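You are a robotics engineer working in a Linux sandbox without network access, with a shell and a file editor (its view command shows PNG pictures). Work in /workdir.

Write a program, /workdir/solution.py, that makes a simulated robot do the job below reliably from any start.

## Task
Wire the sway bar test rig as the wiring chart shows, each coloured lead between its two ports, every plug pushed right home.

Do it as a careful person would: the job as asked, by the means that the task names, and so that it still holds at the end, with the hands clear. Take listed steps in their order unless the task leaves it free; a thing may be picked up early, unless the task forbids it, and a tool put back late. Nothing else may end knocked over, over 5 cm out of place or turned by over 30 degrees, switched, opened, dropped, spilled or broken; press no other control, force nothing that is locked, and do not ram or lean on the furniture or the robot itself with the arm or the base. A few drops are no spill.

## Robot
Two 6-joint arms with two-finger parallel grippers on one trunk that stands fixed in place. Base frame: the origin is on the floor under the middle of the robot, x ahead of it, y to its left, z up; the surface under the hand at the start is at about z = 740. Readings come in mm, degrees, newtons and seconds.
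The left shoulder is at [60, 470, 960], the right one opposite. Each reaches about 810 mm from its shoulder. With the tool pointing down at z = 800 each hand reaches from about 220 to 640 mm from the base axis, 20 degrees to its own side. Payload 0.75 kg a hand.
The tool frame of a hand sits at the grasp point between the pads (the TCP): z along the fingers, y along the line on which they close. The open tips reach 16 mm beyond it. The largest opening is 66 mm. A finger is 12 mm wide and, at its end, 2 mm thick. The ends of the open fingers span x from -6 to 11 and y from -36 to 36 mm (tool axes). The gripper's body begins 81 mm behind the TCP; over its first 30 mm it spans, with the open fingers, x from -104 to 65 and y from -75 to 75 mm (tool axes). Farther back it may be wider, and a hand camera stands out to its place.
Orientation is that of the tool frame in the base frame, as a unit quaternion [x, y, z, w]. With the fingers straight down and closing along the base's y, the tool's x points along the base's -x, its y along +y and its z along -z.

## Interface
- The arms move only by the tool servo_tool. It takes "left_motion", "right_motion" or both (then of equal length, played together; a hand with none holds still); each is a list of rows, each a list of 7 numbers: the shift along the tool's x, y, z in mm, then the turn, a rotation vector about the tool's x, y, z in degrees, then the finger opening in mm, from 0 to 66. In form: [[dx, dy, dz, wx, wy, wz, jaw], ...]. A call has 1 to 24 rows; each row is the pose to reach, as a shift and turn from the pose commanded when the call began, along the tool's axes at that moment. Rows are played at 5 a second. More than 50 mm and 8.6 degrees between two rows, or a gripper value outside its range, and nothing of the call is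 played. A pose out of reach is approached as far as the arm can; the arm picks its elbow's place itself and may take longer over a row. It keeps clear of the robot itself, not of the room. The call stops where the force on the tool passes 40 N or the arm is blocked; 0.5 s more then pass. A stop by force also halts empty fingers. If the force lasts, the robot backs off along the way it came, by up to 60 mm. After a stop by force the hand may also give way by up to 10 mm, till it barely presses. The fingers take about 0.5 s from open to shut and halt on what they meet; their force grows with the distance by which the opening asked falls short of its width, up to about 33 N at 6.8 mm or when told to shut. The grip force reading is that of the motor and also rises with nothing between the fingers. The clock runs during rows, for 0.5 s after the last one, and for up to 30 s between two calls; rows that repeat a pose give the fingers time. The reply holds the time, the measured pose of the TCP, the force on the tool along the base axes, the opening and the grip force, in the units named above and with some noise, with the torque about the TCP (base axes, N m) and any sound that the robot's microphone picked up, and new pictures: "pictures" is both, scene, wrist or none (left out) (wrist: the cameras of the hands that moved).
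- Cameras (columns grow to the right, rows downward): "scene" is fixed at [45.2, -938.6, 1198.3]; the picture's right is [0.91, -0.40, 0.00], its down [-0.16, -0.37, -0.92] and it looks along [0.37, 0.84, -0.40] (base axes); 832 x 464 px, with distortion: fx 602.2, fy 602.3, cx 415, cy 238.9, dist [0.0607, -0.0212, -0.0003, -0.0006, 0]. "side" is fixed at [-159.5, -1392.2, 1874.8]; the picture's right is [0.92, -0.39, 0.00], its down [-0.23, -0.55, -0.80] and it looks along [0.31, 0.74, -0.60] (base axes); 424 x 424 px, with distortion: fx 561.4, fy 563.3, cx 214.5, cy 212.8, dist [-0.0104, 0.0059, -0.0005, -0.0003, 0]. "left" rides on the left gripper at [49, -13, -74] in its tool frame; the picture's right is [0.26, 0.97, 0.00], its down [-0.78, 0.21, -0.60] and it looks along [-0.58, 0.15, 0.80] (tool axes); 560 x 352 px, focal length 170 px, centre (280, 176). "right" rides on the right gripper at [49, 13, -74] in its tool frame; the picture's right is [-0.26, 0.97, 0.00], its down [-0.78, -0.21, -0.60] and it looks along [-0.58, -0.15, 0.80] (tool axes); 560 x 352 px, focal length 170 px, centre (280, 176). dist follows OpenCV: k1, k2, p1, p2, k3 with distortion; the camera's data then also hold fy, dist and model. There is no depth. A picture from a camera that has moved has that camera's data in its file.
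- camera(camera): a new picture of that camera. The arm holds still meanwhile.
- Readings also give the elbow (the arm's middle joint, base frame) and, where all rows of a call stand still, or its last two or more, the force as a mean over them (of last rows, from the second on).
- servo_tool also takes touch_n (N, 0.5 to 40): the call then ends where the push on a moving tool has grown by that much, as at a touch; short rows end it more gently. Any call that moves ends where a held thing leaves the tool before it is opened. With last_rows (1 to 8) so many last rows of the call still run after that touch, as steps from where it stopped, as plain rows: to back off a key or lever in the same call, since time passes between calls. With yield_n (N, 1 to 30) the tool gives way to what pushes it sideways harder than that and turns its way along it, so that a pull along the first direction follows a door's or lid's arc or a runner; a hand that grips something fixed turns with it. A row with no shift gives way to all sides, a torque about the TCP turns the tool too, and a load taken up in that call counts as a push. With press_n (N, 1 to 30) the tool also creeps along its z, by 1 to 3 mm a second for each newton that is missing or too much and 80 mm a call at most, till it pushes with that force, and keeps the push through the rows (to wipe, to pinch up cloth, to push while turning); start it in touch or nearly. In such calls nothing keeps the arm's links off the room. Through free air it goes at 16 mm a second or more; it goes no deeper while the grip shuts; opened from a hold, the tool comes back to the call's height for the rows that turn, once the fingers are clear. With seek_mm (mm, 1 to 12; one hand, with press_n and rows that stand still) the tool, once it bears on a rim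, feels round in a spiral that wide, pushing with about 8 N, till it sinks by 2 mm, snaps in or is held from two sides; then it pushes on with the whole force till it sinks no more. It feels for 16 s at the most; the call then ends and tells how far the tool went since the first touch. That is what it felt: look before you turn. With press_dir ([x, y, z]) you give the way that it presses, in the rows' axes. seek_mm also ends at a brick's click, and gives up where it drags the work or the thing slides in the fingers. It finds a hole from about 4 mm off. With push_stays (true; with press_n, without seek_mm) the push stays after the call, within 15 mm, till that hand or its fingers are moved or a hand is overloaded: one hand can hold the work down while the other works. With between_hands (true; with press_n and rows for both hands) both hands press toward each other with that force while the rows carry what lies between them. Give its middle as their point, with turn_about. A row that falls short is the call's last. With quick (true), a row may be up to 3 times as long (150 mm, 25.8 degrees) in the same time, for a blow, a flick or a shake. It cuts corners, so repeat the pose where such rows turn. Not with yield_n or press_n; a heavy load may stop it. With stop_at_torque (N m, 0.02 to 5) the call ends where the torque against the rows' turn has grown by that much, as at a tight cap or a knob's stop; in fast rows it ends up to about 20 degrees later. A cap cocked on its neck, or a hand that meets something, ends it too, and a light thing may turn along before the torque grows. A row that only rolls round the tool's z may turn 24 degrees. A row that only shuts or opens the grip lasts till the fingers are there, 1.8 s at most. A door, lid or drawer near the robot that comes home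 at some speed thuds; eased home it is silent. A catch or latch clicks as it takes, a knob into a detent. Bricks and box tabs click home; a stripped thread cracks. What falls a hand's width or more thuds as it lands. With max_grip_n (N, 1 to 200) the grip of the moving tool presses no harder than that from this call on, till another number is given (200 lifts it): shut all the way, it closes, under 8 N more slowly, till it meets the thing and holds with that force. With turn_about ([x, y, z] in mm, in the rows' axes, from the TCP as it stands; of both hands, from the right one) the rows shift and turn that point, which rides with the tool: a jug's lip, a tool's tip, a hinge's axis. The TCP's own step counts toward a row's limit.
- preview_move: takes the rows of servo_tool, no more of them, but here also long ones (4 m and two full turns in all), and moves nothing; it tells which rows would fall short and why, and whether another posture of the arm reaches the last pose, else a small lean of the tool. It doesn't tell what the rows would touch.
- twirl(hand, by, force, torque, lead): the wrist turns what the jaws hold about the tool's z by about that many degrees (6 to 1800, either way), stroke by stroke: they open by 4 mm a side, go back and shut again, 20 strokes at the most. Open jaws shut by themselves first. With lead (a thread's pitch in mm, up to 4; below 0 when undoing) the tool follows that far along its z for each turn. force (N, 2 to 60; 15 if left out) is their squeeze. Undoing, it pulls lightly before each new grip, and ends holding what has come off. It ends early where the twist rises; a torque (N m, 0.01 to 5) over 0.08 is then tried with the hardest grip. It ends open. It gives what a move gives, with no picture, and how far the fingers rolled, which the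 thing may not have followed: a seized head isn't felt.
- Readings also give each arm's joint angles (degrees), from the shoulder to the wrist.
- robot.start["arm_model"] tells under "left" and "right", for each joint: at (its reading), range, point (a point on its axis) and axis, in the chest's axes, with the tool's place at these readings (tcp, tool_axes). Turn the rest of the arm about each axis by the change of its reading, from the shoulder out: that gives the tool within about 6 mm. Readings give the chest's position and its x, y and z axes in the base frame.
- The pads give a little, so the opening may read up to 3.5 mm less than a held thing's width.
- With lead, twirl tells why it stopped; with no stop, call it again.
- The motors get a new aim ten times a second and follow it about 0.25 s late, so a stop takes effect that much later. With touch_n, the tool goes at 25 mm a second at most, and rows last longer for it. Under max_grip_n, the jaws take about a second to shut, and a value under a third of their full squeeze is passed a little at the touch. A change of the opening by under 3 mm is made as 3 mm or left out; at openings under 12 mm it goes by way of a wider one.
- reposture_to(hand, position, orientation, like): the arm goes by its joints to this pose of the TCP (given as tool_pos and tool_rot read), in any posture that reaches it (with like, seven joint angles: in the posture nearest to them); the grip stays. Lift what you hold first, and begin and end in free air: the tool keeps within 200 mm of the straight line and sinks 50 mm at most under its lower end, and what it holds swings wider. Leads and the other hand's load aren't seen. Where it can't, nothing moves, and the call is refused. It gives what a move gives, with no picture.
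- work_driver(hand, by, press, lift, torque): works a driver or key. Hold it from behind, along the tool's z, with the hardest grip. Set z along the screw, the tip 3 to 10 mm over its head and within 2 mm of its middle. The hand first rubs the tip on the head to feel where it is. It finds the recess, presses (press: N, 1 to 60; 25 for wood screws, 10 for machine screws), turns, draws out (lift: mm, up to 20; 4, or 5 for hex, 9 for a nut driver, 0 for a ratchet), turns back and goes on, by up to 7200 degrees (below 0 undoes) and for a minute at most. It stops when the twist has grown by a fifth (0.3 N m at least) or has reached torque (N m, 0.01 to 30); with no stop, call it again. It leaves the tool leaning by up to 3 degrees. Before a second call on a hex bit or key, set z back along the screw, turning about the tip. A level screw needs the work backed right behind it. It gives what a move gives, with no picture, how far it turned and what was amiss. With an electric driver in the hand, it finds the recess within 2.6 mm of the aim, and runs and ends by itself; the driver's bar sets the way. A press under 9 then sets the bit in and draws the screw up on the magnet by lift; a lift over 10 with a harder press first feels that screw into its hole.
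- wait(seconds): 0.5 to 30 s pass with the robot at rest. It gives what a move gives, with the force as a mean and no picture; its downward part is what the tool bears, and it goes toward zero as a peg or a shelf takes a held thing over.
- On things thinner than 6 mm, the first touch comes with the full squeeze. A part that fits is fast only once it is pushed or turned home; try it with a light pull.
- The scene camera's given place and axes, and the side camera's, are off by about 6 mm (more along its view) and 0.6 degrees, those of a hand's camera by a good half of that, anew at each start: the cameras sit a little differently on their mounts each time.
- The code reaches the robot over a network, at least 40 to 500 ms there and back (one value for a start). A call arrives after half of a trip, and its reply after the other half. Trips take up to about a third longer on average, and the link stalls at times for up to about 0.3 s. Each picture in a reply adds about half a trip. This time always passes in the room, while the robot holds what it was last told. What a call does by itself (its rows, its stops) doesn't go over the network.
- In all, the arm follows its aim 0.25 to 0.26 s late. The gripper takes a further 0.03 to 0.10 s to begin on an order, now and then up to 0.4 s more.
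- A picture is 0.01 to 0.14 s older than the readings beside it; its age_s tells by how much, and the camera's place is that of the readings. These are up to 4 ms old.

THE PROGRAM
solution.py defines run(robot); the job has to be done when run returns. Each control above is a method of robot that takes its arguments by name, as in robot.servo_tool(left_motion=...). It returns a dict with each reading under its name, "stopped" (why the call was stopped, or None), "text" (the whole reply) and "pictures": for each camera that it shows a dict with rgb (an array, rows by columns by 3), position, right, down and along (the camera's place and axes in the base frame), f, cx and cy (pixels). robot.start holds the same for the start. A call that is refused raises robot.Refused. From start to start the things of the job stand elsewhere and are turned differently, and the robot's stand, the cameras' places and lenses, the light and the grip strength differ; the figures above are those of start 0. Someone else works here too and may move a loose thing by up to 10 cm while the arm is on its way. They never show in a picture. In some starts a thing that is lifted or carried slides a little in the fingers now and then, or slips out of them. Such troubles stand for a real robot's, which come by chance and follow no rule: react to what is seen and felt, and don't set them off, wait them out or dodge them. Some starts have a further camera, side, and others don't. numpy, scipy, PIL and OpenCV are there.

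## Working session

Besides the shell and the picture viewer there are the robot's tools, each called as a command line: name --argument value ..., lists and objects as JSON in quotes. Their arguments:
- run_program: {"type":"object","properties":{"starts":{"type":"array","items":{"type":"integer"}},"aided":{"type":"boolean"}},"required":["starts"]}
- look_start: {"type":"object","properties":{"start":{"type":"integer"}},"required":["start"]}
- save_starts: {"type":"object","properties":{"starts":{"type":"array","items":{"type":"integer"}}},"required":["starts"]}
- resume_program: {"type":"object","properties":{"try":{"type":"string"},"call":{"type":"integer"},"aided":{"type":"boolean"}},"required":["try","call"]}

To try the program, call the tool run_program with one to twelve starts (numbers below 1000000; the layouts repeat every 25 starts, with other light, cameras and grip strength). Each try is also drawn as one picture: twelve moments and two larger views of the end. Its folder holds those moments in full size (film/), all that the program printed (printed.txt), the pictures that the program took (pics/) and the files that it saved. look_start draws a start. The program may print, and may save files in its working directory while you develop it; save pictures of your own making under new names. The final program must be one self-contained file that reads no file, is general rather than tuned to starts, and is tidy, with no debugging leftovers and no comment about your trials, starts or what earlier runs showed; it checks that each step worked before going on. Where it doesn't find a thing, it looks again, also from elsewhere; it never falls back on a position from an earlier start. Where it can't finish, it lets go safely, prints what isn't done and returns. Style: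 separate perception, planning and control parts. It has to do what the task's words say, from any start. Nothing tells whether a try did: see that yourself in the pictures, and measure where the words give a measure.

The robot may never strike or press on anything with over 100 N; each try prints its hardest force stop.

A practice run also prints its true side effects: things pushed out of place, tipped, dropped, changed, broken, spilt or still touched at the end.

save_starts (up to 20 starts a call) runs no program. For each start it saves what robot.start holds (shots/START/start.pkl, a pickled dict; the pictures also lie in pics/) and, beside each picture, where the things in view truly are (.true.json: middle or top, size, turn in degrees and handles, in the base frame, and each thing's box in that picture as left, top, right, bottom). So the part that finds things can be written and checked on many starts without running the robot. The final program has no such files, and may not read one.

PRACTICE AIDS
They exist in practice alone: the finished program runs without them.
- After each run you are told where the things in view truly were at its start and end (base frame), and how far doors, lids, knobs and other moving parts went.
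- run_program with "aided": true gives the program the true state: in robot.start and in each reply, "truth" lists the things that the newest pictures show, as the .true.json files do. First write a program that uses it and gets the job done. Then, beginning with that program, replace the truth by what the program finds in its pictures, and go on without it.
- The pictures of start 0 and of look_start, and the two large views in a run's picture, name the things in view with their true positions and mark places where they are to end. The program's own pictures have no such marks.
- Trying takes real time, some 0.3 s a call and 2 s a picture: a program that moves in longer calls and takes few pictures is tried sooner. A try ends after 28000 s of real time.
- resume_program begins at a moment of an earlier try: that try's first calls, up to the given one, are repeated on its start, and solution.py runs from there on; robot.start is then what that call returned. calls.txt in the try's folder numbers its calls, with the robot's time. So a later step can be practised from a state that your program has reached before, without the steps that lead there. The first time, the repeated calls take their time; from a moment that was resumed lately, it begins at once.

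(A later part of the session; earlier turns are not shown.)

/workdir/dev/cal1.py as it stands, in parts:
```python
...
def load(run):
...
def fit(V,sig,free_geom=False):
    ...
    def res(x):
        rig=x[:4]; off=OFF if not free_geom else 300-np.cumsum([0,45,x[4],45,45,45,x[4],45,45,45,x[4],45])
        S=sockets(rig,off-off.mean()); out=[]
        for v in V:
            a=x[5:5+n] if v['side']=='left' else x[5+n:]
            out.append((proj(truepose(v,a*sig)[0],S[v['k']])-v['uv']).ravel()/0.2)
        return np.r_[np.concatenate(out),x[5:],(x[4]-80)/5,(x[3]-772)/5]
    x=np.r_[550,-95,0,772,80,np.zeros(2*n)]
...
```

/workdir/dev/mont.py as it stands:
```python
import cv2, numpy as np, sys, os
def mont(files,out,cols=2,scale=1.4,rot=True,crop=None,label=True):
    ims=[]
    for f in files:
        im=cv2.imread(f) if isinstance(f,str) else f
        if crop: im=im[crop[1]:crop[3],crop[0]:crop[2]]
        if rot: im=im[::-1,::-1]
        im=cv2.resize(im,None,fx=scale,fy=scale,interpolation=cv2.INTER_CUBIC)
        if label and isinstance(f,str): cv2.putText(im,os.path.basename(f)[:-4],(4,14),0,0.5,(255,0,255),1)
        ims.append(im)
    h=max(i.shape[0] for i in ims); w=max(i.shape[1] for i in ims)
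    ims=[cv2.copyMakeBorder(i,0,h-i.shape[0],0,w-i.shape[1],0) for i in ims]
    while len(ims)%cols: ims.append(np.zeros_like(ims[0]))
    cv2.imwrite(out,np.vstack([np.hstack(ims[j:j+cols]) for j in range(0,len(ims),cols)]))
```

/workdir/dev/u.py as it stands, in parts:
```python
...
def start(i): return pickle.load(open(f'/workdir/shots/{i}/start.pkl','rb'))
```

View /workdir/pics/a.png

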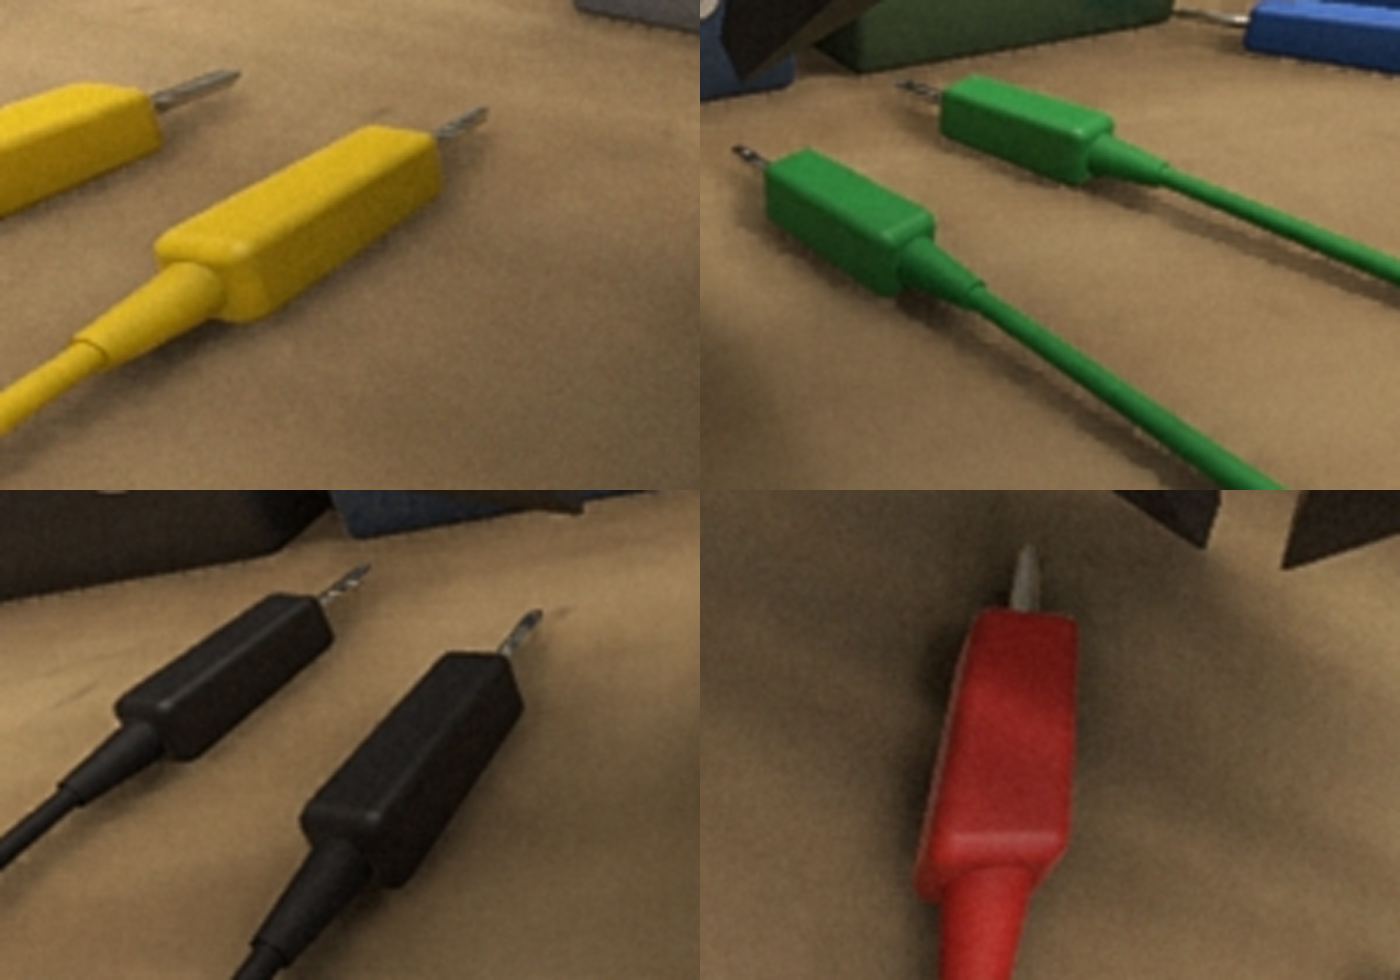

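```bash
cd /workdir/dev; sed -i 's|(x\[3\]-772)/5|(x[3]-772)/.01|' cal1.py; python3 - <<'E' > /tmp/o.txt
from cal1 import *
V=load('003_start1'); e=1e-6
sig=np.array([3]*6+[.4]*3+[3]*3+[e,e]+[e]*6)
x=fit(V,sig)
print("CAL=dict(left=%r,right=%r);RIG=%r"%((x[5:25]*sig)[:12].round(2).tolist(),(x[25:]*sig)[:12].round(2).tolist(),x[:4].round(2).tolist()))
E
cat /tmp/o.txt
cat > ctl1.py <<'E'
import numpy as np, pickle, time
from scipy.spatial.transform import Rotation as Rot
np.set_printoptions(suppress=True,precision=1,linewidth=200)
R0=np.diag([-1.,1,-1]); J=(0,1,3,4,5,6)
OFF=300-np.array([0,45,125,170,215,260,340,385,430,475,555,600.])
def ori(yaw,tilt,roll=0): return Rot.from_euler('ZXY',[yaw,roll,-tilt],degrees=True).as_matrix()@R0
def rv(w): return Rot.from_rotvec(w,degrees=True).as_matrix()
def lg(R): return Rot.from_matrix(R).as_rotvec(degrees=True)
LOG=[]
class Arm:
    def __init__(s,robot,side,model=None):
        s.r=robot; s.side=side; s.m=model or robot.start['arm_model'][side]; s.cal=np.array(CAL[side]); s.take(robot.start); s.cp=s.p.copy(); s.cR=s.R.copy(); s.jaw=66
    def fk(s,q):
        R=np.eye(3); t=np.array([0,0,960.]); tw=[]
        for k,a in zip(J,q):
            ax=R@s.m['axis'][k]; pt=R@s.m['point'][k]+t; tw.append((ax,pt))
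            D=rv(ax*(a-s.m['at'][k])); R=D@R; t=D@(t-pt)+pt
        return R@s.m['tcp']+t,R@np.array(s.m['tool_axes']).T,tw
    def ik(s,p,R):
        q=s.q.copy()
        for i in range(40):
            p1,R1,tw=s.fk(q); e=np.r_[p-p1,3*lg(R@R1.T)]
            A=np.array([np.r_[np.cross(a,p1-pt)*np.pi/180,3*a] for a,pt in tw]).T
            d=np.linalg.solve(A.T@A+.01*np.eye(6),A.T@e); q+=d*min(1,15/abs(d).max())
            if abs(e).max()<.01: break
        return q
    def take(s,rep):
        s.rep=rep; s.p=np.array(rep[s.side+'_tool_pos']); s.R=Rot.from_quat(rep[s.side+'_tool_rot']).as_matrix()
        s.F=np.array(rep[s.side+'_ft_force']); s.q=np.array(rep[s.side+'_joint angles'])[list(J)]
        p0,Ra,_=s.fk(s.q); p1,Rb,_=s.fk(s.q+s.cal[:6]); E=Rb@Ra.T
        s.tp=p1+E@(s.p-p0); s.tR=E@s.R
    def toread(s,p,R): return s.fk(s.ik(np.array(p,float),R)-s.cal[:6])[:2]
    def call(s,rows,tag='',**kw):
        rep=s.r.servo_tool(**{s.side+'_motion':[[float(v) for v in r] for r in rows]},**kw); s.take(rep)
        LOG.append(dict(tag=tag,side=s.side,cp=s.cp,cR=s.cR,rep=rep,tp=s.tp,tR=s.tR))
        print(len(LOG),tag,'t',rep['clock'],'true',s.tp,Rot.from_matrix(s.tR@R0).as_euler('ZXY',degrees=True),'lag',s.p-s.cp,lg(s.R@s.cR.T),'F',s.F,'gap',rep[s.side+'_finger_gap'],rep[s.side+'_grasp_force'],rep['stopped'] or '',*[l for l in rep['text'].split('\n') if not l.startswith(('left','right','chest','clock'))])
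        return rep
    def raw(s,p,R,jaw=None,step=40,astep=7,hold=0,**kw):
        s.jaw=s.jaw if jaw is None else jaw
        d=s.cR.T@(np.array(p,float)-s.cp); w=lg(s.cR.T@R)
        n=int(max(1,np.ceil(np.linalg.norm(d)/step),np.ceil(np.linalg.norm(w)/astep)))
        rows=[[*(d*k/n),*(w*k/n),s.jaw] for k in range(1,n+1)]
        s.cp=np.array(p,float); s.cR=R
        return s.call(rows+rows[-1:]*hold,**kw)
    def go(s,p,R,**kw): return s.raw(*s.toread(p,R),**kw)
    def fine(s,p,R,tol=.8,n=5,**kw):
        for i in range(n):
            e=np.array(p)-s.tp; w=lg(R@s.tR.T)
            if np.linalg.norm(e)<tol: break
            s.raw(s.cp+e,rv(w)@s.cR,tag='fine',**kw)
    def pic(s,tag=''):
        rep=s.r.camera(camera=s.side); LOG.append(dict(tag=tag,side=s.side,rep=rep,tp=s.tp,tR=s.tR)); print(len(LOG),'pic',tag)
def sockets(rig):
    c,s=np.cos(np.radians(rig[2])),np.sin(np.radians(rig[2]))
    return np.c_[rig[0]-s*OFF,rig[1]+c*OFF,np.full(12,rig[3])]
def save(): pickle.dump(LOG,open('log.pkl','wb'))
E
tail -1 /tmp/o.txt >> ctl1.py
cd ..; cat dev/ctl1.py > solution.py; cat >> solution.py <<'E'
def run(robot):
    L=Arm(robot,'left'); R=Arm(robot,'right')
    L.go([330,350,980],ori(0,20))
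    c=np.array([485,-165,747.]); yaw=-3; u=np.array([np.cos(np.radians(yaw)),np.sin(np.radians(yaw)),0])
    g=c-10*u; O=ori(yaw,22)
    tcp=g-O@[0,0,10]
    R.go(tcp+[0,0,50],O,jaw=32,pictures='wrist',hold=1)
    R.go(tcp+[0,0,10],O,hold=1); R.fine(tcp+[0,0,10],O,tol=1.5)
    for k in range(7): R.raw(R.cp+[0,0,-3],R.cR,tag='down')
    R.pic('down')
    R.raw(R.cp,R.cR,jaw=0,hold=3,pictures='wrist',tag='shut')
    hold=R.tR.T@(np.array([R.tp[0],R.tp[1],747])-R.tp)
    tip=c+28*u; tip=R.tR.T@(tip-R.tp); tip[1]=0; ax=R.tR.T@u; print('tip',tip,'ax',ax)
    R.raw(R.cp+[-20,0,35],R.cR,pictures='both',tag='lift',hold=1)
    S=sockets(RIG)[7]; O=ori(RIG[2],np.degrees(np.arctan2(ax[2],-ax[0]))); n=np.array([1,0,0.])
    R.go(S-25*n-O@tip,O,hold=1); R.fine(S-25*n-O@tip,O); R.pic('25')
    R.go(S-6*n-O@tip,O,hold=1); R.fine(S-6*n-O@tip,O); R.pic('6')
    for k in range(16):
        R.raw(R.cp+[3,0,0],R.cR,tag='push',pictures='wrist' if k%3==2 else 'none'); print('    tip-S',R.tp+R.tR@tip-S)
    robot.camera(camera='scene')
    R.raw(R.cp+[-15,0,0],R.cR,tag='relax',pictures='wrist')
    R.raw(R.cp,R.cR,jaw=30,hold=2,pictures='wrist')
    R.raw(R.cp+[-20,0,50],R.cR,pictures='both',hold=1)
    save()
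E
```

```text
 rms 0.263 med 0.12 rig [ 537.8  -102.02   -0.36  772.     80.  ]
  L [ 1.54  0.37 -0.12 -3.07 -0.99  5.38  0.05  0.15  0.08 -1.32  0.82  3.78 -0.   -0.    0.   -0.   -0.   -0.   -0.   -0.  ]
  R [-0.06  0.19  0.25 -0.86  0.52 -2.22 -0.23 -0.43  0.1   0.52  0.63 -1.33 -0.    0.   -0.   -0.    0.   -0.    0.    0.  ]
CAL=dict(left=[1.54, 0.37, -0.12, -3.07, -0.99, 5.38, 0.05, 0.15, 0.08, -1.32, 0.82, 3.78],right=[-0.06, 0.19, 0.25, -0.86, 0.52, -2.22, -0.23, -0.43, 0.1, 0.52, 0.63, -1.33]);RIG=[537.8, -102.02, -0.36, 772.0]
```

run_program --starts '[1]' --aided true

```text
start 1: the program ran to its end; ended at 54 s after 48 calls; force stops 1, the hardest at 40 N; side effects: none; picture: runs/004_start1/film.png
truly, at the start (base frame, mm): red test lead middle [291.0, 69.0, 743.0]; red plug middle [420.0, 103.0, 747.0], turned -87.0 degrees; red plug middle [422.0, 47.0, 747.0], turned -87.0 degrees; yellow test lead middle [395.0, 266.0, 743.0]; yellow plug middle [525.0, 293.0, 747.0], turned -90.0 degrees; yellow plug middle [525.0, 237.0, 747.0], turned -90.0 degrees; black test lead middle [354.0, -187.0, 743.0]; black plug middle [485.0, -165.0, 747.0], turned -93.0 degrees; black plug middle [483.0, -221.0, 747.0], turned -93.0 degrees; white test lead middle [292.0, -100.0, 743.0]; white plug middle [404.0, -29.0, 747.0], turned -70.0 degrees; white plug middle [423.0, -81.0, 747.0], turned -70.0 degrees; blue test lead middle [308.0, -380.0, 743.0]; blue plug middle [440.0, -385.0, 747.0], turned -104.0 degrees; blue plug middle [426.0, -439.0, 747.0], turned -104.0 degrees; green test lead middle [377.0, -309.0, 743.0]
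truly, at the end (base frame, mm): red test lead middle [291.0, 69.0, 743.0]; red plug middle [420.0, 103.0, 747.0], turned -87.0 degrees; red plug middle [422.0, 47.0, 747.0], turned -87.0 degrees; yellow test lead middle [395.0, 266.0, 743.0]; yellow plug middle [525.0, 293.0, 747.0], turned -90.0 degrees; yellow plug middle [525.0, 237.0, 747.0], turned -90.0 degrees; black test lead middle [369.0, -183.0, 743.0]; black plug middle [510.0, -182.0, 747.0], turned -100.0 degrees; black plug middle [483.0, -221.0, 747.0], turned -90.0 degrees; white test lead middle [292.0, -100.0, 743.0]; white plug middle [404.0, -29.0, 747.0], turned -70.0 degrees; white plug middle [423.0, -81.0, 747.0], turned -70.0 degrees; blue test lead middle [308.0, -380.0, 743.0]; blue plug middle [440.0, -385.0, 747.0], turned -104.0 degrees; blue plug middle [426.0, -439.0, 747.0], turned -104.0 degrees; green test lead middle [377.0, -309.0, 743.0]
 5.4  11.7] [-0.5  0.7  0.4] F [-11.6  -4.4   1.8] gap 13.0 30.1  stops so far: 1, the hardest at 40 N
    tip-S [ 2.1  3.9 -2.5]
36 push t 40.1 true [ 498.9 -181.5  777.6] [  0.1  -0.6 -21.3] lag [-13.4   6.9  10.1] [-0.6  0.9  0.4] F [-13.7  -4.5   2.9] gap 13.0 29.9  stops so far: 1, the hardest at 40 N
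    tip-S [ 2.   5.5 -4.3]
37 push t 41.2 true [ 499.  -180.2  776.1] [ -0.   -0.7 -20.9] lag [-16.3   8.3   8.6] [-0.7  1.4  0.3] F [-18.   -6.4   3.2] gap 13.0 30.1  stops so far: 1, the hardest at 40 N
    tip-S [ 2.   6.7 -6.1]
38 push t 42.4 true [ 499.3 -178.1  774.9] [  0.1  -0.7 -20.6] lag [-19.   10.4   7.5] [-0.7  1.6  0.4] F [-21.   -6.7   4.5] gap 13.0 29.9  stops so far: 1, the hardest at 40 N
    tip-S [ 2.3  8.9 -7.4]
39 push t 43.4 true [ 499.2 -177.   773.9] [  0.2  -0.9 -20.3] lag [-22.1  11.5   6.4] [-0.9  2.   0.5] F [-20.9  -6.8   4.5] gap 13.0 29.6  stops so far: 1, the hardest at 40 N
    tip-S [ 2.2 10.  -8.8]
40 push t 44.4 true [ 499.5 -175.3  772.5] [  0.3  -0.9 -20.1] lag [-24.8  13.2   5.1] [-0.9  2.2  0.6] F [-24.5  -7.6   5.7] gap 13.0 29.9  stops so far: 1, the hardest at 40 N
    tip-S [  2.4  11.8 -10.2]
41 push t 45.7 true [ 499.8 -174.3  771.9] [  0.3  -1.  -19.8] lag [-27.5  14.2   4.5] [-1.   2.4  0.6] F [-25.9  -8.6   4.7] gap 13.0 30.2  stops so far: 1, the hardest at 40 N
    tip-S [  2.7  12.7 -11. ]
42 push t 46.7 true [ 500.  -172.7  770.8] [  0.4  -1.1 -19.4] lag [-30.4  15.8   3.4] [-1.1  2.9  0.7] F [-28.2  -8.9   5.7] gap 13.0 30.1  stops so far: 1, the hardest at 40 N
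    tip-S [  2.7  14.3 -12.4]
43 push t 47.8 true [ 500.1 -170.9  769.3] [  0.3  -1.2 -19.1] lag [-33.3  17.7   1.9] [-1.2  3.1  0.7] F [-31.2  -9.4   7.2] gap 13.0 30.3  stops so far: 1, the hardest at 40 N
    tip-S [  2.7  16.1 -14.1]
44 push t 48.9 true [ 500.6 -169.6  767.9] [  0.3  -1.2 -18.9] lag [-35.7  19.    0.5] [-1.2  3.4  0.7] F [-32.7 -10.8   5.4] gap 13.1 30.2  stops so far: 1, the hardest at 40 N
    tip-S [  3.3  17.4 -15.7]
45 relax t 50.4 true [ 500.  -170.3  765.4] [  1.7  -1.3 -20. ] lag [-21.3  18.2  -2. ] [-1.3  2.2  2.1] F [-7.   4.9 -1. ] gap 13.0 29.9  stops so far: 1, the hardest at 40 N
46  t 52.3 true [ 517.8 -192.2  769.4] [ -0.7  -1.2 -21.3] lag [-3.4 -3.8  2. ] [-1.2  0.9 -0.4] F [ 2.9  2.2 -1.9] gap 29.9 0.0  stops so far: 1, the hardest at 40 N
47  t 53.9 true [ 501.8 -189.2  821.7] [ -0.6  -0.8 -21.9] lag [ 0.3 -0.8  4.3] [-0.8  0.3 -0.2] F [ 4.8  3.9 -2.3] gap 29.9 0.0  stops so far: 1, the hardest at 40 N
```

```bash
cd /workdir/runs/004_start1; head -42 printed.txt | cut -c1-190; ls pics/*.png | tr '\n' ' '; cd ../../dev; python3 -c "
from mont import *
import glob
f=sorted(glob.glob('/workdir/runs/004_start1/pics/*right.png'))[1:10]
mont(f,'/workdir/pics/a.png',cols=3,scale=2.2,crop=(170,60,400,270))
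"
```

```text
1  t 2.3 true [329.  348.6 979.9] [  0.2  -0.4 -19.8] lag [-0.9 -1.5 -0.1] [-0.4  0.2  0.2] F [ 2.5 -1.8  0.8] gap 66.1 0.0 
2  t 4.8 true [ 469.3 -166.6  807.1] [ -3.1  -0.2 -21.8] lag [-1.9 -2.3  0.9] [-0.2  0.2 -0.1] F [-3.2 -2.8  1.4] gap 32.0 0.1 
3  t 6.3 true [ 470.6 -165.8  767.5] [ -3.1  -0.4 -21.8] lag [-0.7 -1.5  1.2] [-0.4  0.2 -0.1] F [-3.4 -2.6  1.6] gap 32.0 0.0 
4 fine t 7.4 true [ 471.2 -164.9  766.4] [ -3.2  -0.1 -22. ] lag [-0.8 -2.1  1.4] [-0.5  0.2 -0.3] F [-2.4 -3.1  1.7] gap 32.0 0.1 
5 down t 8.4 true [ 471.5 -164.7  764. ] [ -3.2  -0.1 -22. ] lag [-0.4 -1.9  2. ] [-0.5  0.2 -0.3] F [-1.8 -2.2  2.2] gap 32.0 0.1 
6 down t 9.4 true [ 471.5 -164.8  761.6] [ -3.2  -0.1 -22. ] lag [-0.5 -2.   2.6] [-0.5  0.2 -0.3] F [-2.7 -2.   2.1] gap 32.0 0.0 
7 down t 10.5 true [ 471.8 -164.5  758.8] [ -3.2  -0.1 -22. ] lag [-0.2 -1.7  2.8] [-0.5  0.2 -0.3] F [-2.6 -2.   1.5] gap 32.0 0.0 
8 down t 11.5 true [ 471.9 -164.5  756.1] [ -3.2  -0.1 -22. ] lag [-0.1 -1.7  3.1] [-0.5  0.2 -0.3] F [-4.  -3.1  4.1] gap 32.0 0.5 
9 down t 12.5 true [ 472.1 -164.2  756. ] [ -3.2  -0.1 -22.1] lag [ 0.1 -1.4  6. ] [-0.5  0.1 -0.3] F [-7.9 -5.6 10.1] gap 32.6 2.1 
10 down t 13.5 true [ 472.2 -164.   755.8] [ -3.2  -0.1 -22.2] lag [ 0.2 -1.2  8.8] [-0.5  0.  -0.3] F [-13.   -9.1  16.9] gap 32.8 2.4 
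11 down t 14.6 true [ 472.4 -163.5  755.6] [ -3.1  -0.1 -22.3] lag [ 0.4 -0.7 11.6] [-0.5 -0.1 -0.2] F [-15.5  -9.9  21.2] gap 31.9 0.2 
12 pic down
13 shut t 16.1 true [ 472.6 -160.5  755.9] [ -2.5  -0.  -22.7] lag [ 0.6  2.3 11.9] [-0.4 -0.5  0.4] F [ 0.9  1.3 -0.1] gap 25.4 0.1 stopped in row 1 (right hand): the force on the tool pass
tip [-34.    0.   23.9] ax [-0.9 -0.   0.4]
14 lift t 17.7 true [ 452.5 -163.8  783.3] [ -2.7  -0.8 -22.4] lag [ 0.3 -1.   4.1] [-1.2 -0.1  0.1] F [ 2.9  3.3 -3.5] gap 13.0 30.0  stops so far: 1, the hardest at 40 N
15  t 19.2 true [ 470.2 -188.8  784.8] [ -0.8  -1.2 -22.2] lag [-1.5 -2.   3.8] [-1.2  0.5 -0.4] F [ 3.7  3.3 -2.7] gap 13.0 29.9  stops so far: 1, the hardest at 40 N
16 fine t 20.2 true [ 472.3 -183.4  785.7] [  0.3   0.1 -22.8] lag [-0.9  1.4  8.7] [-1.   0.3  0.2] F [ 1.4  2.3 -1.6] gap 13.0 30.2  stops so far: 1, the hardest at 40 N
17 fine t 21.2 true [ 472.4 -185.6  784.1] [ -0.1   0.4 -22.9] lag [-0.2  2.5 11.8] [-0.6  0.   0.4] F [ 2.5  0.9 -0.4] gap 13.0 30.0  stops so far: 1, the hardest at 40 N
18 fine t 22.2 true [ 472.7 -186.4  783.8] [ -0.6   0.5 -23.1] lag [ 0.9  2.9 14.7] [-0.1 -0.3  0.1] F [1.  0.6 0.3] gap 13.0 29.9  stops so far: 1, the hardest at 40 N
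19 fine t 23.2 true [ 471.8 -188.3  783. ] [ -0.8   0.  -22.8] lag [ 1.   1.3 16.8] [-0.  -0.5 -0.3] F [-2.4 -1.7  0.5] gap 13.0 30.1  stops so far: 1, the hardest at 40 N
20 fine t 24.2 true [ 471.7 -188.5  780. ] [ -0.6  -0.3 -22.6] lag [ 1.  -0.5 15.8] [-0.3 -0.4 -0.6] F [-2.8 -3.1  1.3] gap 13.0 30.7  stops so far: 1, the hardest at 40 N
21 pic 25
22  t 26.0 true [ 490.9 -186.1  796.5] [ -0.2  -0.4 -22.9] lag [ 0.1  0.7 15.6] [-0.4 -0.2  0.2] F [-3.  -2.9  1. ] gap 13.0 29.7  stops so far: 1, the hardest at 40 N
23 fine t 27.1 true [ 492.8 -184.6  784.4] [ -0.2   0.4 -23.1] lag [ 2.3  2.9 19. ] [ 0.1 -0.7  0.3] F [0.2 0.9 0.7] gap 13.0 29.9  stops so far: 1, the hardest at 40 N
24 fine t 28.1 true [ 491.4 -186.7  779.6] [ -0.6   0.2 -22.7] lag [ 2.9  2.9 17.7] [ 0.2 -0.7  0.1] F [-1.1 -0.4  1.5] gap 13.0 30.7  stops so far: 1, the hardest at 40 N
25 fine t 29.1 true [ 490.5 -187.4  778.8] [ -0.6  -0.  -22.5] lag [ 2.7  2.3 15.6] [ 0.2 -0.5 -0.1] F [ 1.   0.5 -0.1] gap 13.0 30.1  stops so far: 1, the hardest at 40 N
26 fine t 30.1 true [ 490.3 -187.5  778.7] [ -0.3  -0.2 -22.5] lag [ 2.3  1.6 13.4] [-0.  -0.4 -0. ] F [ 0.5 -1.  -0.5] gap 13.0 30.1  stops so far: 1, the hardest at 40 N
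27 fine t 31.1 true [ 489.5 -188.6  778.5] [ -0.2  -0.5 -22.4] lag [ 1.1 -0.2 10.9] [-0.5 -0.2  0.1] F [ 0.8  1.  -1.4] gap 13.0 29.4  stops so far: 1, the hardest at 40 N
28 pic 6
29 push t 32.6 true [ 490.5 -187.4  779.5] [ -0.1  -0.4 -22.3] lag [-0.9  0.9 12. ] [-0.4 -0.   0.2] F [-2.5 -1.5  0.1] gap 13.0 30.2  stops so far: 1, the hardest at 40 N
    tip-S [-6.3 -0.5 -1.7]
30 push t 33.6 true [ 493.4 -186.7  782.4] [ -0.2  -0.3 -22.5] lag [-1.   1.7 14.9] [-0.3 -0.3  0.2] F [-3.2 -2.8  0.3] gap 13.0 30.0  stops so far: 1, the hardest at 40 N
    tip-S [-3.4  0.2  1.4]
31 push t 34.7 true [ 496.3 -186.3  783.3] [ -0.1  -0.3 -22.6] lag [-1.1  2.1 15.8] [-0.3 -0.4  0.3] F [-3.  -2.8  1.4] gap 13.0 30.3  stops so far: 1, the hardest at 40 N
    tip-S [-0.4  0.6  2.3]
32 push t 35.9 true [ 498.5 -186.8  782.8] [ -0.1  -0.2 -22.5] lag [-1.8  1.6 15.3] [-0.2 -0.3  0.3] F [-4.5 -3.4  1.3] gap 13.0 29.7  stops so far: 1, the hardest at 40 N
    tip-S [1.8 0.2 1.7]
33 push t 36.9 true [ 498.6 -185.7  781.1] [ -0.2  -0.2 -22.3] lag [-4.7  2.7 13.7] [-0.3 -0.   0.2] F [-7.9 -3.3  2.2] gap 13.0 30.2  stops so far: 1, the hardest at 40 N
    tip-S [ 1.9  1.2 -0.1]
34 push t 38.0 true [ 498.8 -184.5  780.6] [ -0.1  -0.4 -21.9] lag [-7.5  3.9 13.1] [-0.4  0.3  0.3] F [-9.5 -3.9  2.6] gap 13.0 29.4  stops so far: 1, the hardest at 40 N
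    tip-S [ 2.   2.4 -0.9]
35 push t 39.1 true [ 498.9 -183.   779.2] [ -0.   -0.5 -21.6] lag [-10.4   5.4  11.7] [-0.5  0.7  0.4] F [-11.6  -4.4   1.8] gap 13.0 30.1  stops so far: 1, the hardest at 40 N
pics/000_left.png pics/000_right.png pics/000_scene.png pics/000_side.png pics/002_right.png pics/014_right.png pics/015_right.png pics/016_right.png pics/016_scene.png pics/024_right.png pics/032_right.png pics/035_right.png pics/039_right.png pics/043_right.png pics/046_right.png pics/050_right.png pics/052_scene.png pics/053_right.png pics/054_right.png pics/055_right.png pics/055_scene.png 
```

View /workdir/pics/a.png

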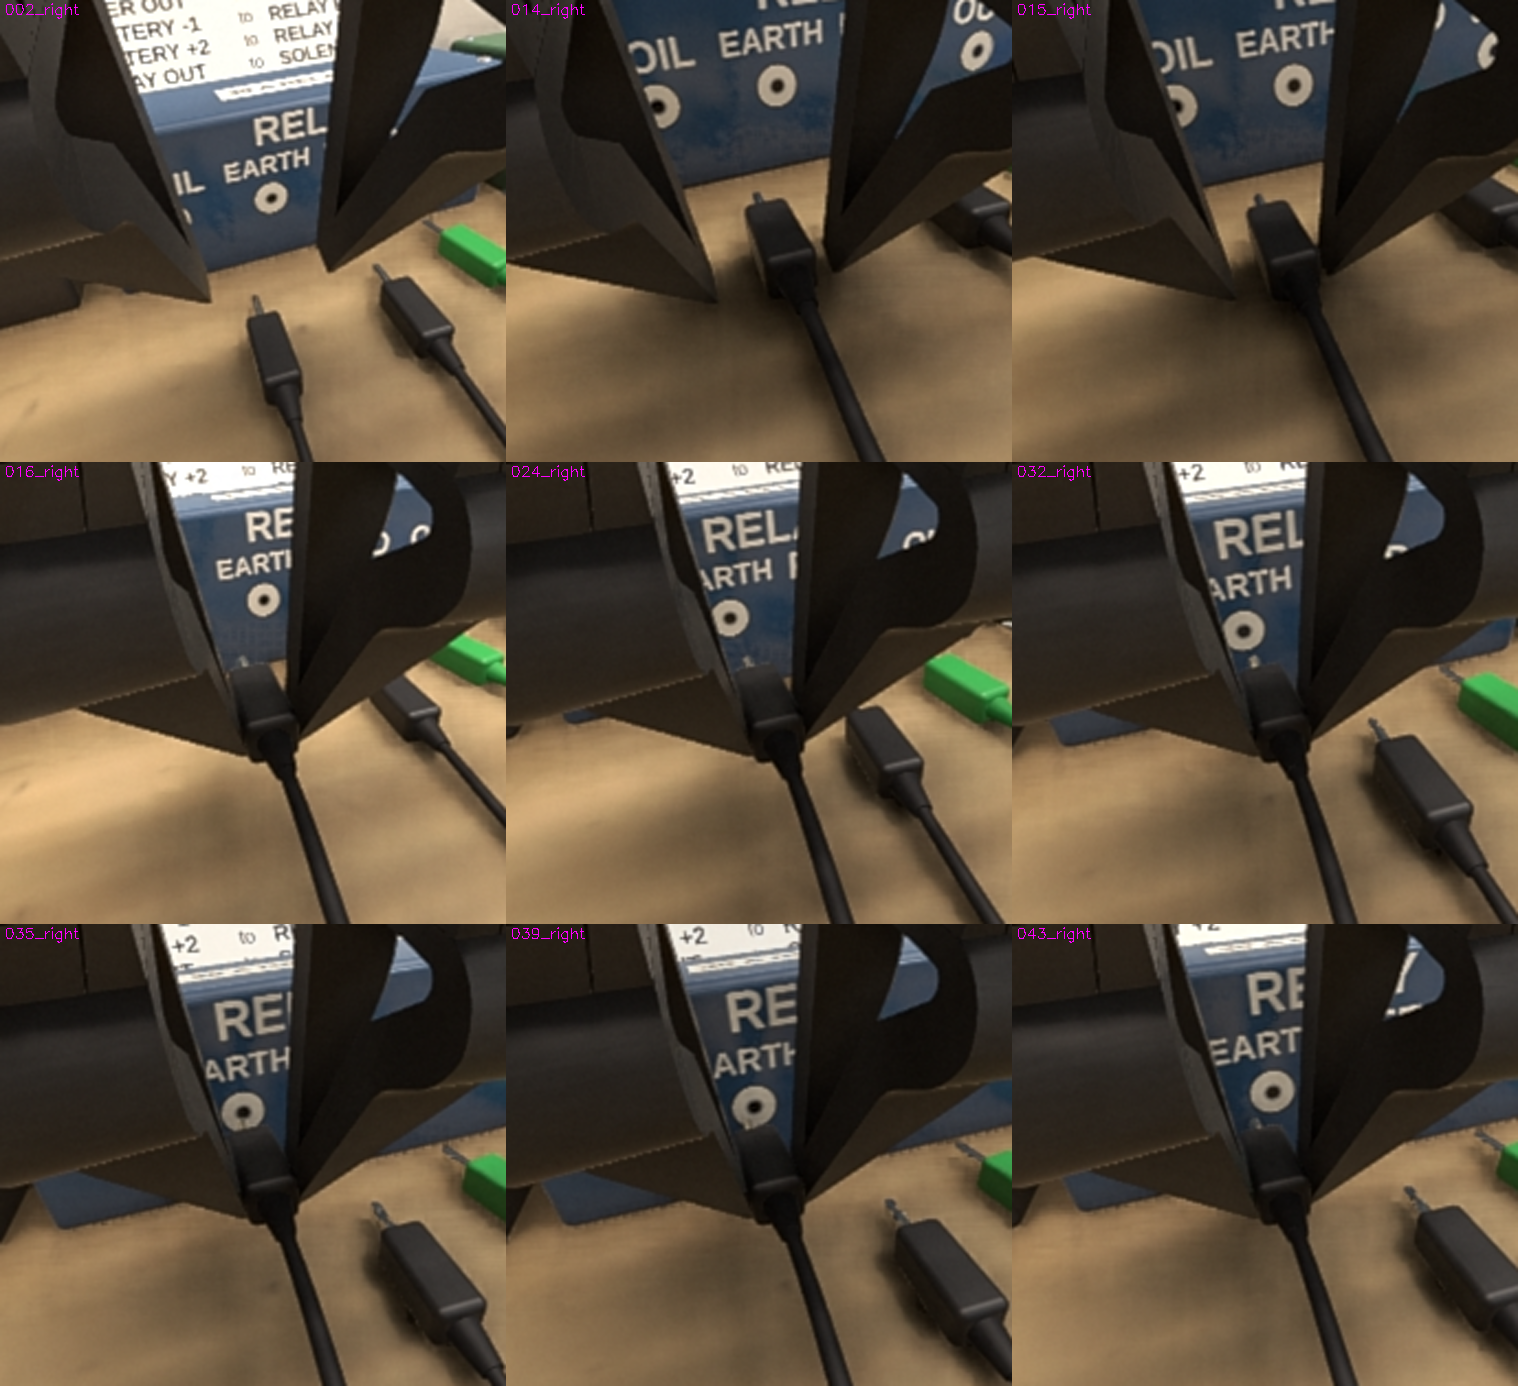

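```bash
cd /workdir/dev; cat > stiff.py <<'E'
from ctl1 import *
import sys
np.set_printoptions(precision=2)
class Rb: pass
def series(run,side,st=None,upto=999):
    log=pickle.load(open(f'/workdir/runs/{run}/log.pkl','rb'))
    r=Rb(); r.start=st or log[0]['rep']; A=Arm(r,side); out=[]
    for e in log[:upto]:
        if e.get('side')!=side or 'cp' not in e: continue
        A.take(e['rep']); q=A.ik(A.p,A.R); qc=A.ik(e['cp'],e['cR']); p,R,tw=A.fk(q)
        T=np.array(e['rep'][side+'_torque']); F=np.array(e['rep'].get(side+'_mean force',A.F))
        tau=np.array([np.cross(a,p-pt)@F/1000+a@T for a,pt in tw])
        out.append((q,qc,tau))
    return [np.array(a) for a in zip(*out)]
if __name__=='__main__':
  for run in ('003_start0','003_start1','003_start2'):
    for side in ('left','right'):
        q,qc,tau=series(run,side); d=q-qc
        k=[np.polyfit(d[:,j],tau[:,j],1) for j in range(6)]
        print(run,side,'Nm/deg',np.array([a[0] for a in k]),'off',np.array([a[1] for a in k]),'res',np.array([np.std(tau[:,j]-np.polyval(k[j],d[:,j])) for j in range(6)]))
        s=np.sign(np.diff(qc,axis=0)); 
        print('    lag+',np.array([np.median(d[1:,j][s[:,j]>0]) for j in range(6)]),'lag-',np.array([np.median(d[1:,j][s[:,j]<0]) for j in range(6)]),'sd',np.array([np.std(d[1:,j][s[:,j]>0]) for j in range(6)]))
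  q,qc,tau=series('002_start0','right',pickle.load(open('../shots/0/start.pkl','rb')))
  for a,b,c in list(zip(q,qc,tau))[9:]: print(b-qc[9],a-b,c)
E
python3 stiff.py
```

```text
003_start0 left Nm/deg [ 0.16  0.19  1.21 -0.05  0.24  0.  ] off [-0.04  0.19 -0.14  0.05 -0.06  0.01] res [0.25 0.2  0.87 0.07 0.72 0.03]
    lag+ [-0.09 -0.51 -0.19  0.34 -0.22 -0.31] lag- [0.07 0.95 0.43 0.6  0.2  0.15] sd [0.23 0.21 0.52 0.62 0.27 0.79]
003_start0 right Nm/deg [ 0.18  0.45  0.66  0.    0.06 -0.  ] off [-0.05  0.09  0.33  0.03 -0.11  0.  ] res [0.19 0.42 0.86 0.07 0.51 0.03]
    lag+ [-0.18 -0.32 -0.66 -0.19  0.11 -0.67] lag- [-0.02  0.66  0.13 -0.07  0.32  0.08] sd [0.14 0.25 0.6  8.31 1.07 0.54]
003_start1 left Nm/deg [-0.03  0.12  2.05 -0.09 -0.25  0.  ] off [-0.02  0.26  0.01  0.05 -0.07 -0.  ] res [0.23 0.24 0.64 0.1  0.78 0.04]
    lag+ [-0.03 -0.65 -0.42  0.17 -0.28 -0.33] lag- [-0.02  0.94  0.55  0.42  0.35  0.1 ] sd [0.05 0.2  0.28 0.29 0.21 0.43]
003_start1 right Nm/deg [ 0.27  0.43  0.39  0.   -0.01 -0.  ] off [-0.1   0.15  0.18  0.01 -0.06  0.  ] res [0.2  0.39 0.7  0.06 0.42 0.03]
    lag+ [ 0.07 -0.43 -0.37 -0.43  0.25 -0.21] lag- [ 0.09  0.81  0.02 -0.05  0.34  0.6 ] sd [0.23 0.27 0.67 7.76 1.05 0.47]
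003_start2 left Nm/deg [-0.    0.14  2.18 -0.05 -0.69 -0.02] off [-0.    0.2  -0.    0.04 -0.08 -0.  ] res [0.3  0.24 0.47 0.08 0.74 0.02]
    lag+ [-0.07 -0.59 -0.44  0.28 -0.17 -0.56] lag- [-0.02  0.89  0.49  0.6   0.22 -0.25] sd [0.1  0.1  0.16 0.44 0.22 0.5 ]
003_start2 right Nm/deg [-0.12  0.36  0.64  0.    0.04 -0.  ] off [-0.04  0.15  0.27  0.03 -0.12  0.  ] res [0.15 0.43 0.91 0.09 0.51 0.04]
    lag+ [-0.03 -0.26 -0.5  -0.6   0.11 -0.03] lag- [0.08 0.68 0.29 0.03 0.36 0.83] sd [0.28 0.26 0.6  8.72 1.15 0.58]
[0. 0. 0. 0. 0. 0.] [-0.24  1.15 -0.83  0.08  0.53 -0.16] [ 0.2   0.32 -1.07 -0.05 -0.53  0.06]
[ 0.11  0.09 -0.17  0.11  0.11 -0.03] [-0.35  1.04 -0.62 -0.03  0.42 -0.12] [ 0.17  0.97 -0.49  0.02 -0.44  0.05]
[ 0.21  0.17 -0.34  0.21  0.22 -0.06] [-0.41  0.93 -0.45 -0.11  0.31 -0.19] [-0.13  0.75  0.03  0.01 -0.15  0.  ]
[ 0.32  0.26 -0.51  0.32  0.33 -0.09] [-0.28  0.83 -0.24 -0.22  0.14 -0.14] [ 0.09  0.94  0.26  0.06 -0.22  0.  ]
[ 0.42  0.35 -0.69  0.42  0.44 -0.12] [-0.2   0.69 -0.06 -0.29  0.11 -0.11] [-0.65  0.96  0.91  0.04  0.25 -0.02]
[ 0.52  0.44 -0.86  0.53  0.55 -0.16] [-0.3   0.62  0.06 -0.34  0.07 -0.01] [-0.01  0.94  0.98  0.15  0.14 -0.  ]
[ 0.63  0.52 -1.03  0.63  0.66 -0.19] [-0.43  0.47  0.29 -0.22 -0.02 -0.09] [-0.01  0.49  0.73  0.05  0.14 -0.04]
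[ 0.52  0.44 -0.86  0.53  0.55 -0.16] [-0.32  0.55  0.08 -0.05  0.13 -0.19] [ 0.28  0.73  0.02  0.06 -0.24  0.  ]
[ 0.42  0.35 -0.69  0.42  0.44 -0.12] [-0.22  0.64 -0.13  0.1   0.26 -0.28] [ 0.21  0.6  -0.11  0.05 -0.25  0.02]
[ 0.32  0.26 -0.51  0.32  0.33 -0.09] [-0.07  0.75 -0.28 -0.39  0.33  0.27] [-0.1   0.45 -0.38 -0.04 -0.19  0.02]
[ 0.21  0.17 -0.34  0.21  0.22 -0.06] [ 0.02  0.81 -0.42 -0.25  0.32  0.23] [-0.07  0.49 -0.65 -0.08 -0.32  0.  ]
[ 0.11  0.09 -0.17  0.11  0.11 -0.03] [ 0.12  0.89 -0.61 -0.11  0.41  0.03] [ 0.29  0.16 -1.2  -0.09 -0.56  0.03]
[ 0. -0.  0. -0. -0.  0.] [ 0.21  0.92 -0.57  0.05  0.51 -0.14] [ 0.22  0.63 -0.96 -0.1  -0.54  0.01]
[ 0.   -0.28 -0.02  0.42  0.2  -0.48] [ 0.14  1.15 -0.5  -0.35  0.25  0.14] [ 0.26  0.93 -0.5  -0.03 -0.47  0.02]
[ 0.   -0.56 -0.04  0.84  0.41 -0.95] [ 0.08  1.   -0.44 -0.19  0.13 -0.16] [ 0.74  0.66 -0.8  -0.04 -0.79 -0.03]
[ 0.   -0.84 -0.06  1.25  0.61 -1.41] [ 0.08  1.17 -0.53 -0.31  0.14  0.19] [-0.06  0.78 -0.7  -0.14 -0.54 -0.03]
[ 0.   -1.11 -0.09  1.66  0.82 -1.87] [ 0.08  1.13 -0.45 -0.35  0.08  0.13] [ 0.44  0.72 -0.52 -0.04 -0.57 -0.03]
[ 0.   -1.39 -0.11  2.06  1.03 -2.33] [ 0.11  1.26 -0.26 -0.83  0.01  0.76] [ 0.05  0.92 -0.16 -0.02 -0.35 -0.02]
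[ 0.   -1.66 -0.14  2.46  1.24 -2.78] [ 0.12  1.15 -0.35 -0.56  0.15  0.47] [ 0.4   0.65 -0.51 -0.02 -0.55 -0.01]
[ 0.   -1.39 -0.11  2.06  1.03 -2.33] [ 0.12  0.85 -0.35 -0.16  0.36  0.02] [ 0.23  0.48  0.05  0.04 -0.15  0.  ]
[ 0.   -1.11 -0.09  1.66  0.82 -1.87] [ 0.09  0.55 -0.35 -0.25  0.44  0.11] [ 0.11 -0.17 -0.25 -0.01 -0.02  0.02]
[ 0.   -0.84 -0.06  1.25  0.61 -1.41] [ 0.09  0.24 -0.34 -0.17  0.18  0.04] [-0.37  0.65  0.29  0.08  0.12  0.07]
[ 0.   -0.56 -0.04  0.84  0.41 -0.95] [ 0.11 -0.   -0.48  0.27  0.47 -0.34] [-0.2  -0.14  0.18  0.01  0.2   0.  ]
[ 0.   -0.28 -0.02  0.42  0.2  -0.48] [ 0.06 -0.13 -0.47  0.27  0.32 -0.24] [-0.27 -0.8  -0.07 -0.02  0.29  0.02]
[-0.  0. -0.  0.  0. -0.] [ 0.06 -0.26 -0.41  0.14  0.35 -0.17] [-0.15 -0.28  0.22  0.05  0.25  0.04]
[-0.2   0.19 -0.37  0.28  0.02 -0.48] [ 0.26 -0.36 -0.06 -0.23  0.29  0.43] [-0.13 -0.27  0.45  0.08  0.36  0.02]
[-0.39  0.37 -0.74  0.57  0.05 -0.97] [ 0.21 -0.26  0.09 -0.09  0.28  0.07] [-0.38 -0.07  1.02  0.04  0.6  -0.05]
[-0.58  0.56 -1.11  0.86  0.08 -1.45] [ 0.27 -0.45  0.47 -0.41  0.32  0.54] [-0.16  0.19  1.09  0.08  0.52 -0.06]
[-0.78  0.75 -1.48  1.14  0.11 -1.93] [ 0.12 -0.36  0.44 -0.5   0.29  0.37] [-0.41 -0.16  0.9   0.08  0.59  0.01]
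[-0.97  0.94 -1.86  1.43  0.15 -2.42] [ 0.16 -0.36  0.44 -0.48  0.23  0.54] [-0.13 -0.32  0.85  0.06  0.54 -0.03]
[-1.16  1.14 -2.24  1.73  0.18 -2.9 ] [ 0.08 -0.35  0.3  -0.25  0.13  0.14] [-0.05  0.11  1.08  0.12  0.48 -0.01]
[-0.97  0.94 -1.86  1.43  0.15 -2.42] [-0.07 -0.15 -0.03 -0.36  0.15  0.17] [ 0.35 -0.12 -0.35 -0.01 -0.25 -0.01]
[-0.78  0.75 -1.48  1.14  0.11 -1.93] [-0.25  0.08 -0.5  -0.02  0.32 -0.04] [-0.24 -0.2  -0.48 -0.06 -0.09  0.04]
[-0.58  0.56 -1.11  0.86  0.08 -1.45] [-0.38  0.23 -0.39 -0.09  0.21 -0.03] [ 0.16 -0.06 -1.03 -0.07 -0.42  0.05]
[-0.39  0.37 -0.74  0.57  0.05 -0.97] [-0.26  0.42 -0.52  0.04  0.24 -0.01] [ 0.09 -0.4  -1.19 -0.11 -0.42  0.05]
[-0.2   0.19 -0.37  0.28  0.02 -0.48] [-0.07  0.63 -0.31 -0.16  0.39  0.26] [-0.33  0.31 -0.73 -0.07 -0.24  0.07]
[-0.  0. -0.  0.  0. -0.] [-0.25  0.75 -0.34 -0.    0.36 -0.03] [-0.24  0.17 -1.15 -0.14 -0.38  0.06]
```

```bash
cd /workdir/dev; python3 - <<'E'
from stiff import *
st=pickle.load(open('../shots/1/start.pkl','rb'))
q,qc,tau=series('004_start1','right',st)
d=q-qc
for i in list(range(4,10))+list(range(27,42)): print(i,q[i].round(1),d[i],tau[i])
for rng in (range(6,10),range(29,41)):
    r=list(rng); print([np.polyfit(d[r,j],tau[r,j],1)[0].round(2) for j in range(6)])
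log=pickle.load(open('/workdir/runs/004_start1/log.pkl','rb'))
print(log[12]['rep']['stopped']); print([e['rep']['right_torque'] for e in log[30:44]])
E
```

```text
4 [ 42.7  39.8  92.8 -27.3  34.2  69.6] [-0.03 -0.35 -0.02  0.18  0.94 -0.18] [ 0.   -0.27  0.87  0.07  0.66 -0.03]
5 [ 42.7  40.2  92.6 -27.5  33.9  69.8] [-0.02 -0.32 -0.14  0.25  1.02 -0.26] [-0.06 -0.06  0.92  0.11  0.59  0.02]
6 [ 42.6  40.6  92.6 -27.7  33.7  70. ] [-0.03 -0.35 -0.15  0.3   1.05 -0.31] [-0.12 -0.95  0.99  0.11  0.91  0.03]
7 [ 42.7  40.6  92.5 -27.9  33.6  70.3] [ 0.01 -0.7  -0.14  0.35  1.32 -0.41] [-0.   -2.98  1.27  0.1   1.65  0.03]
8 [ 42.7  40.7  92.6 -28.2  33.5  70.5] [ 0.05 -1.05 -0.09  0.38  1.56 -0.47] [ 0.22 -5.17  1.86  0.22  2.45 -0.01]
9 [ 42.8  40.7  92.5 -28.4  33.5  70.6] [ 0.11 -1.38 -0.09  0.45  1.81 -0.68] [ 0.8  -6.98  1.54  0.27  2.49 -0.07]
27 [ 38.2  37.6  92.1 -24.   34.   59. ] [ 0.38 -1.98  0.27  0.45  1.57 -0.75] [-0.15  0.22  1.66  0.14  0.86 -0.01]
28 [ 38.2  38.   91.6 -23.8  34.3  59. ] [ 0.69 -1.93  0.49  0.38  1.66 -0.25] [ 0.87  0.18  2.34  0.39  1.13 -0.  ]
29 [ 38.3  38.3  91.1 -23.2  34.8  58.4] [ 0.96 -1.97  0.63  0.61  1.92 -0.3 ] [1.04 0.29 2.85 0.49 1.43 0.02]
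30 [ 38.4  38.7  90.5 -22.7  35.3  57.8] [ 1.26 -1.89  0.72  0.81  2.13 -0.27] [1.43 1.06 3.81 0.7  1.77 0.04]
31 [ 38.5  39.1  90.  -22.4  35.6  57.6] [ 1.6  -1.84  0.94  0.74  2.18  0.03] [1.99 0.85 4.18 0.81 2.04 0.04]
32 [ 38.5  39.6  89.2 -21.8  36.2  57.1] [ 1.86 -1.72  0.95  1.08  2.52  0.13] [2.41 1.53 5.79 1.11 2.82 0.08]
33 [ 38.6  40.   88.6 -21.4  36.6  56.8] [ 2.19 -1.67  1.06  1.17  2.58  0.29] [3.21 1.33 6.35 1.31 3.17 0.06]
34 [ 38.7  40.3  88.1 -20.9  37.   56.3] [ 2.45 -1.7   1.29  1.34  2.76  0.32] [3.1  1.4  6.39 1.34 3.26 0.11]
35 [ 38.8  40.7  87.6 -20.5  37.3  55.9] [ 2.74 -1.67  1.49  1.41  2.74  0.47] [3.88 1.38 7.25 1.56 3.73 0.09]
36 [ 38.8  41.   87.  -20.2  37.8  55.6] [ 2.99 -1.74  1.72  1.42  2.91  0.72] [3.84 2.26 8.19 1.71 4.14 0.13]
37 [ 38.9  41.4  86.3 -19.6  38.4  55. ] [ 3.26 -1.68  1.74  1.75  3.25  0.6 ] [4.4  2.1  8.6  1.9  4.44 0.17]
38 [ 39.   41.9  85.6 -19.4  38.9  54.9] [ 3.61 -1.59  1.85  1.7   3.39  0.99] [5.11 1.91 9.21 2.11 4.92 0.19]
39 [ 39.   42.3  85.  -19.   39.2  54.6] [ 3.83 -1.55  2.05  1.76  3.36  1.21] [ 4.96  3.28 10.45  2.23  5.39  0.22]
40 [ 39.1  42.1  86.6 -20.7  37.   54.9] [ 2.91  0.03 -0.26  1.57  2.7  -1.  ] [4.24 1.15 1.33 1.11 0.17 0.03]
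41 [ 36.3  41.6  86.8 -22.1  36.2  55.7] [ 0.08 -0.39  0.02  0.15  1.91 -0.23] [ 0.48  0.88 -0.2   0.07 -0.34 -0.03]
[np.float64(6.54), np.float64(5.87), np.float64(10.47), np.float64(1.21), np.float64(2.22), np.float64(0.31)]
[np.float64(1.45), np.float64(0.03), np.float64(4.11), np.float64(1.27), np.float64(2.55), np.float64(0.1)]
stopped in row 1 (right hand): the force on the tool passed its limit at 40 N (the readings are from after the stop); the commanded pose is now the measured one
[[0.07, -0.05, 0.02], [0.09, -0.03, 0.05], [0.09, -0.08, 0.04], [0.06, -0.07, 0.0], [0.08, -0.06, -0.01], [0.0, -0.06, -0.04], [0.03, -0.04, -0.07], [0.02, -0.03, -0.06], [-0.01, 0.01, -0.12], [-0.01, -0.01, -0.1], [0.0, 0.03, -0.14], [0.01, 0.02, -0.18], [-0.07, 0.06, -0.22], [-0.04, 0.06, -0.24]]
```

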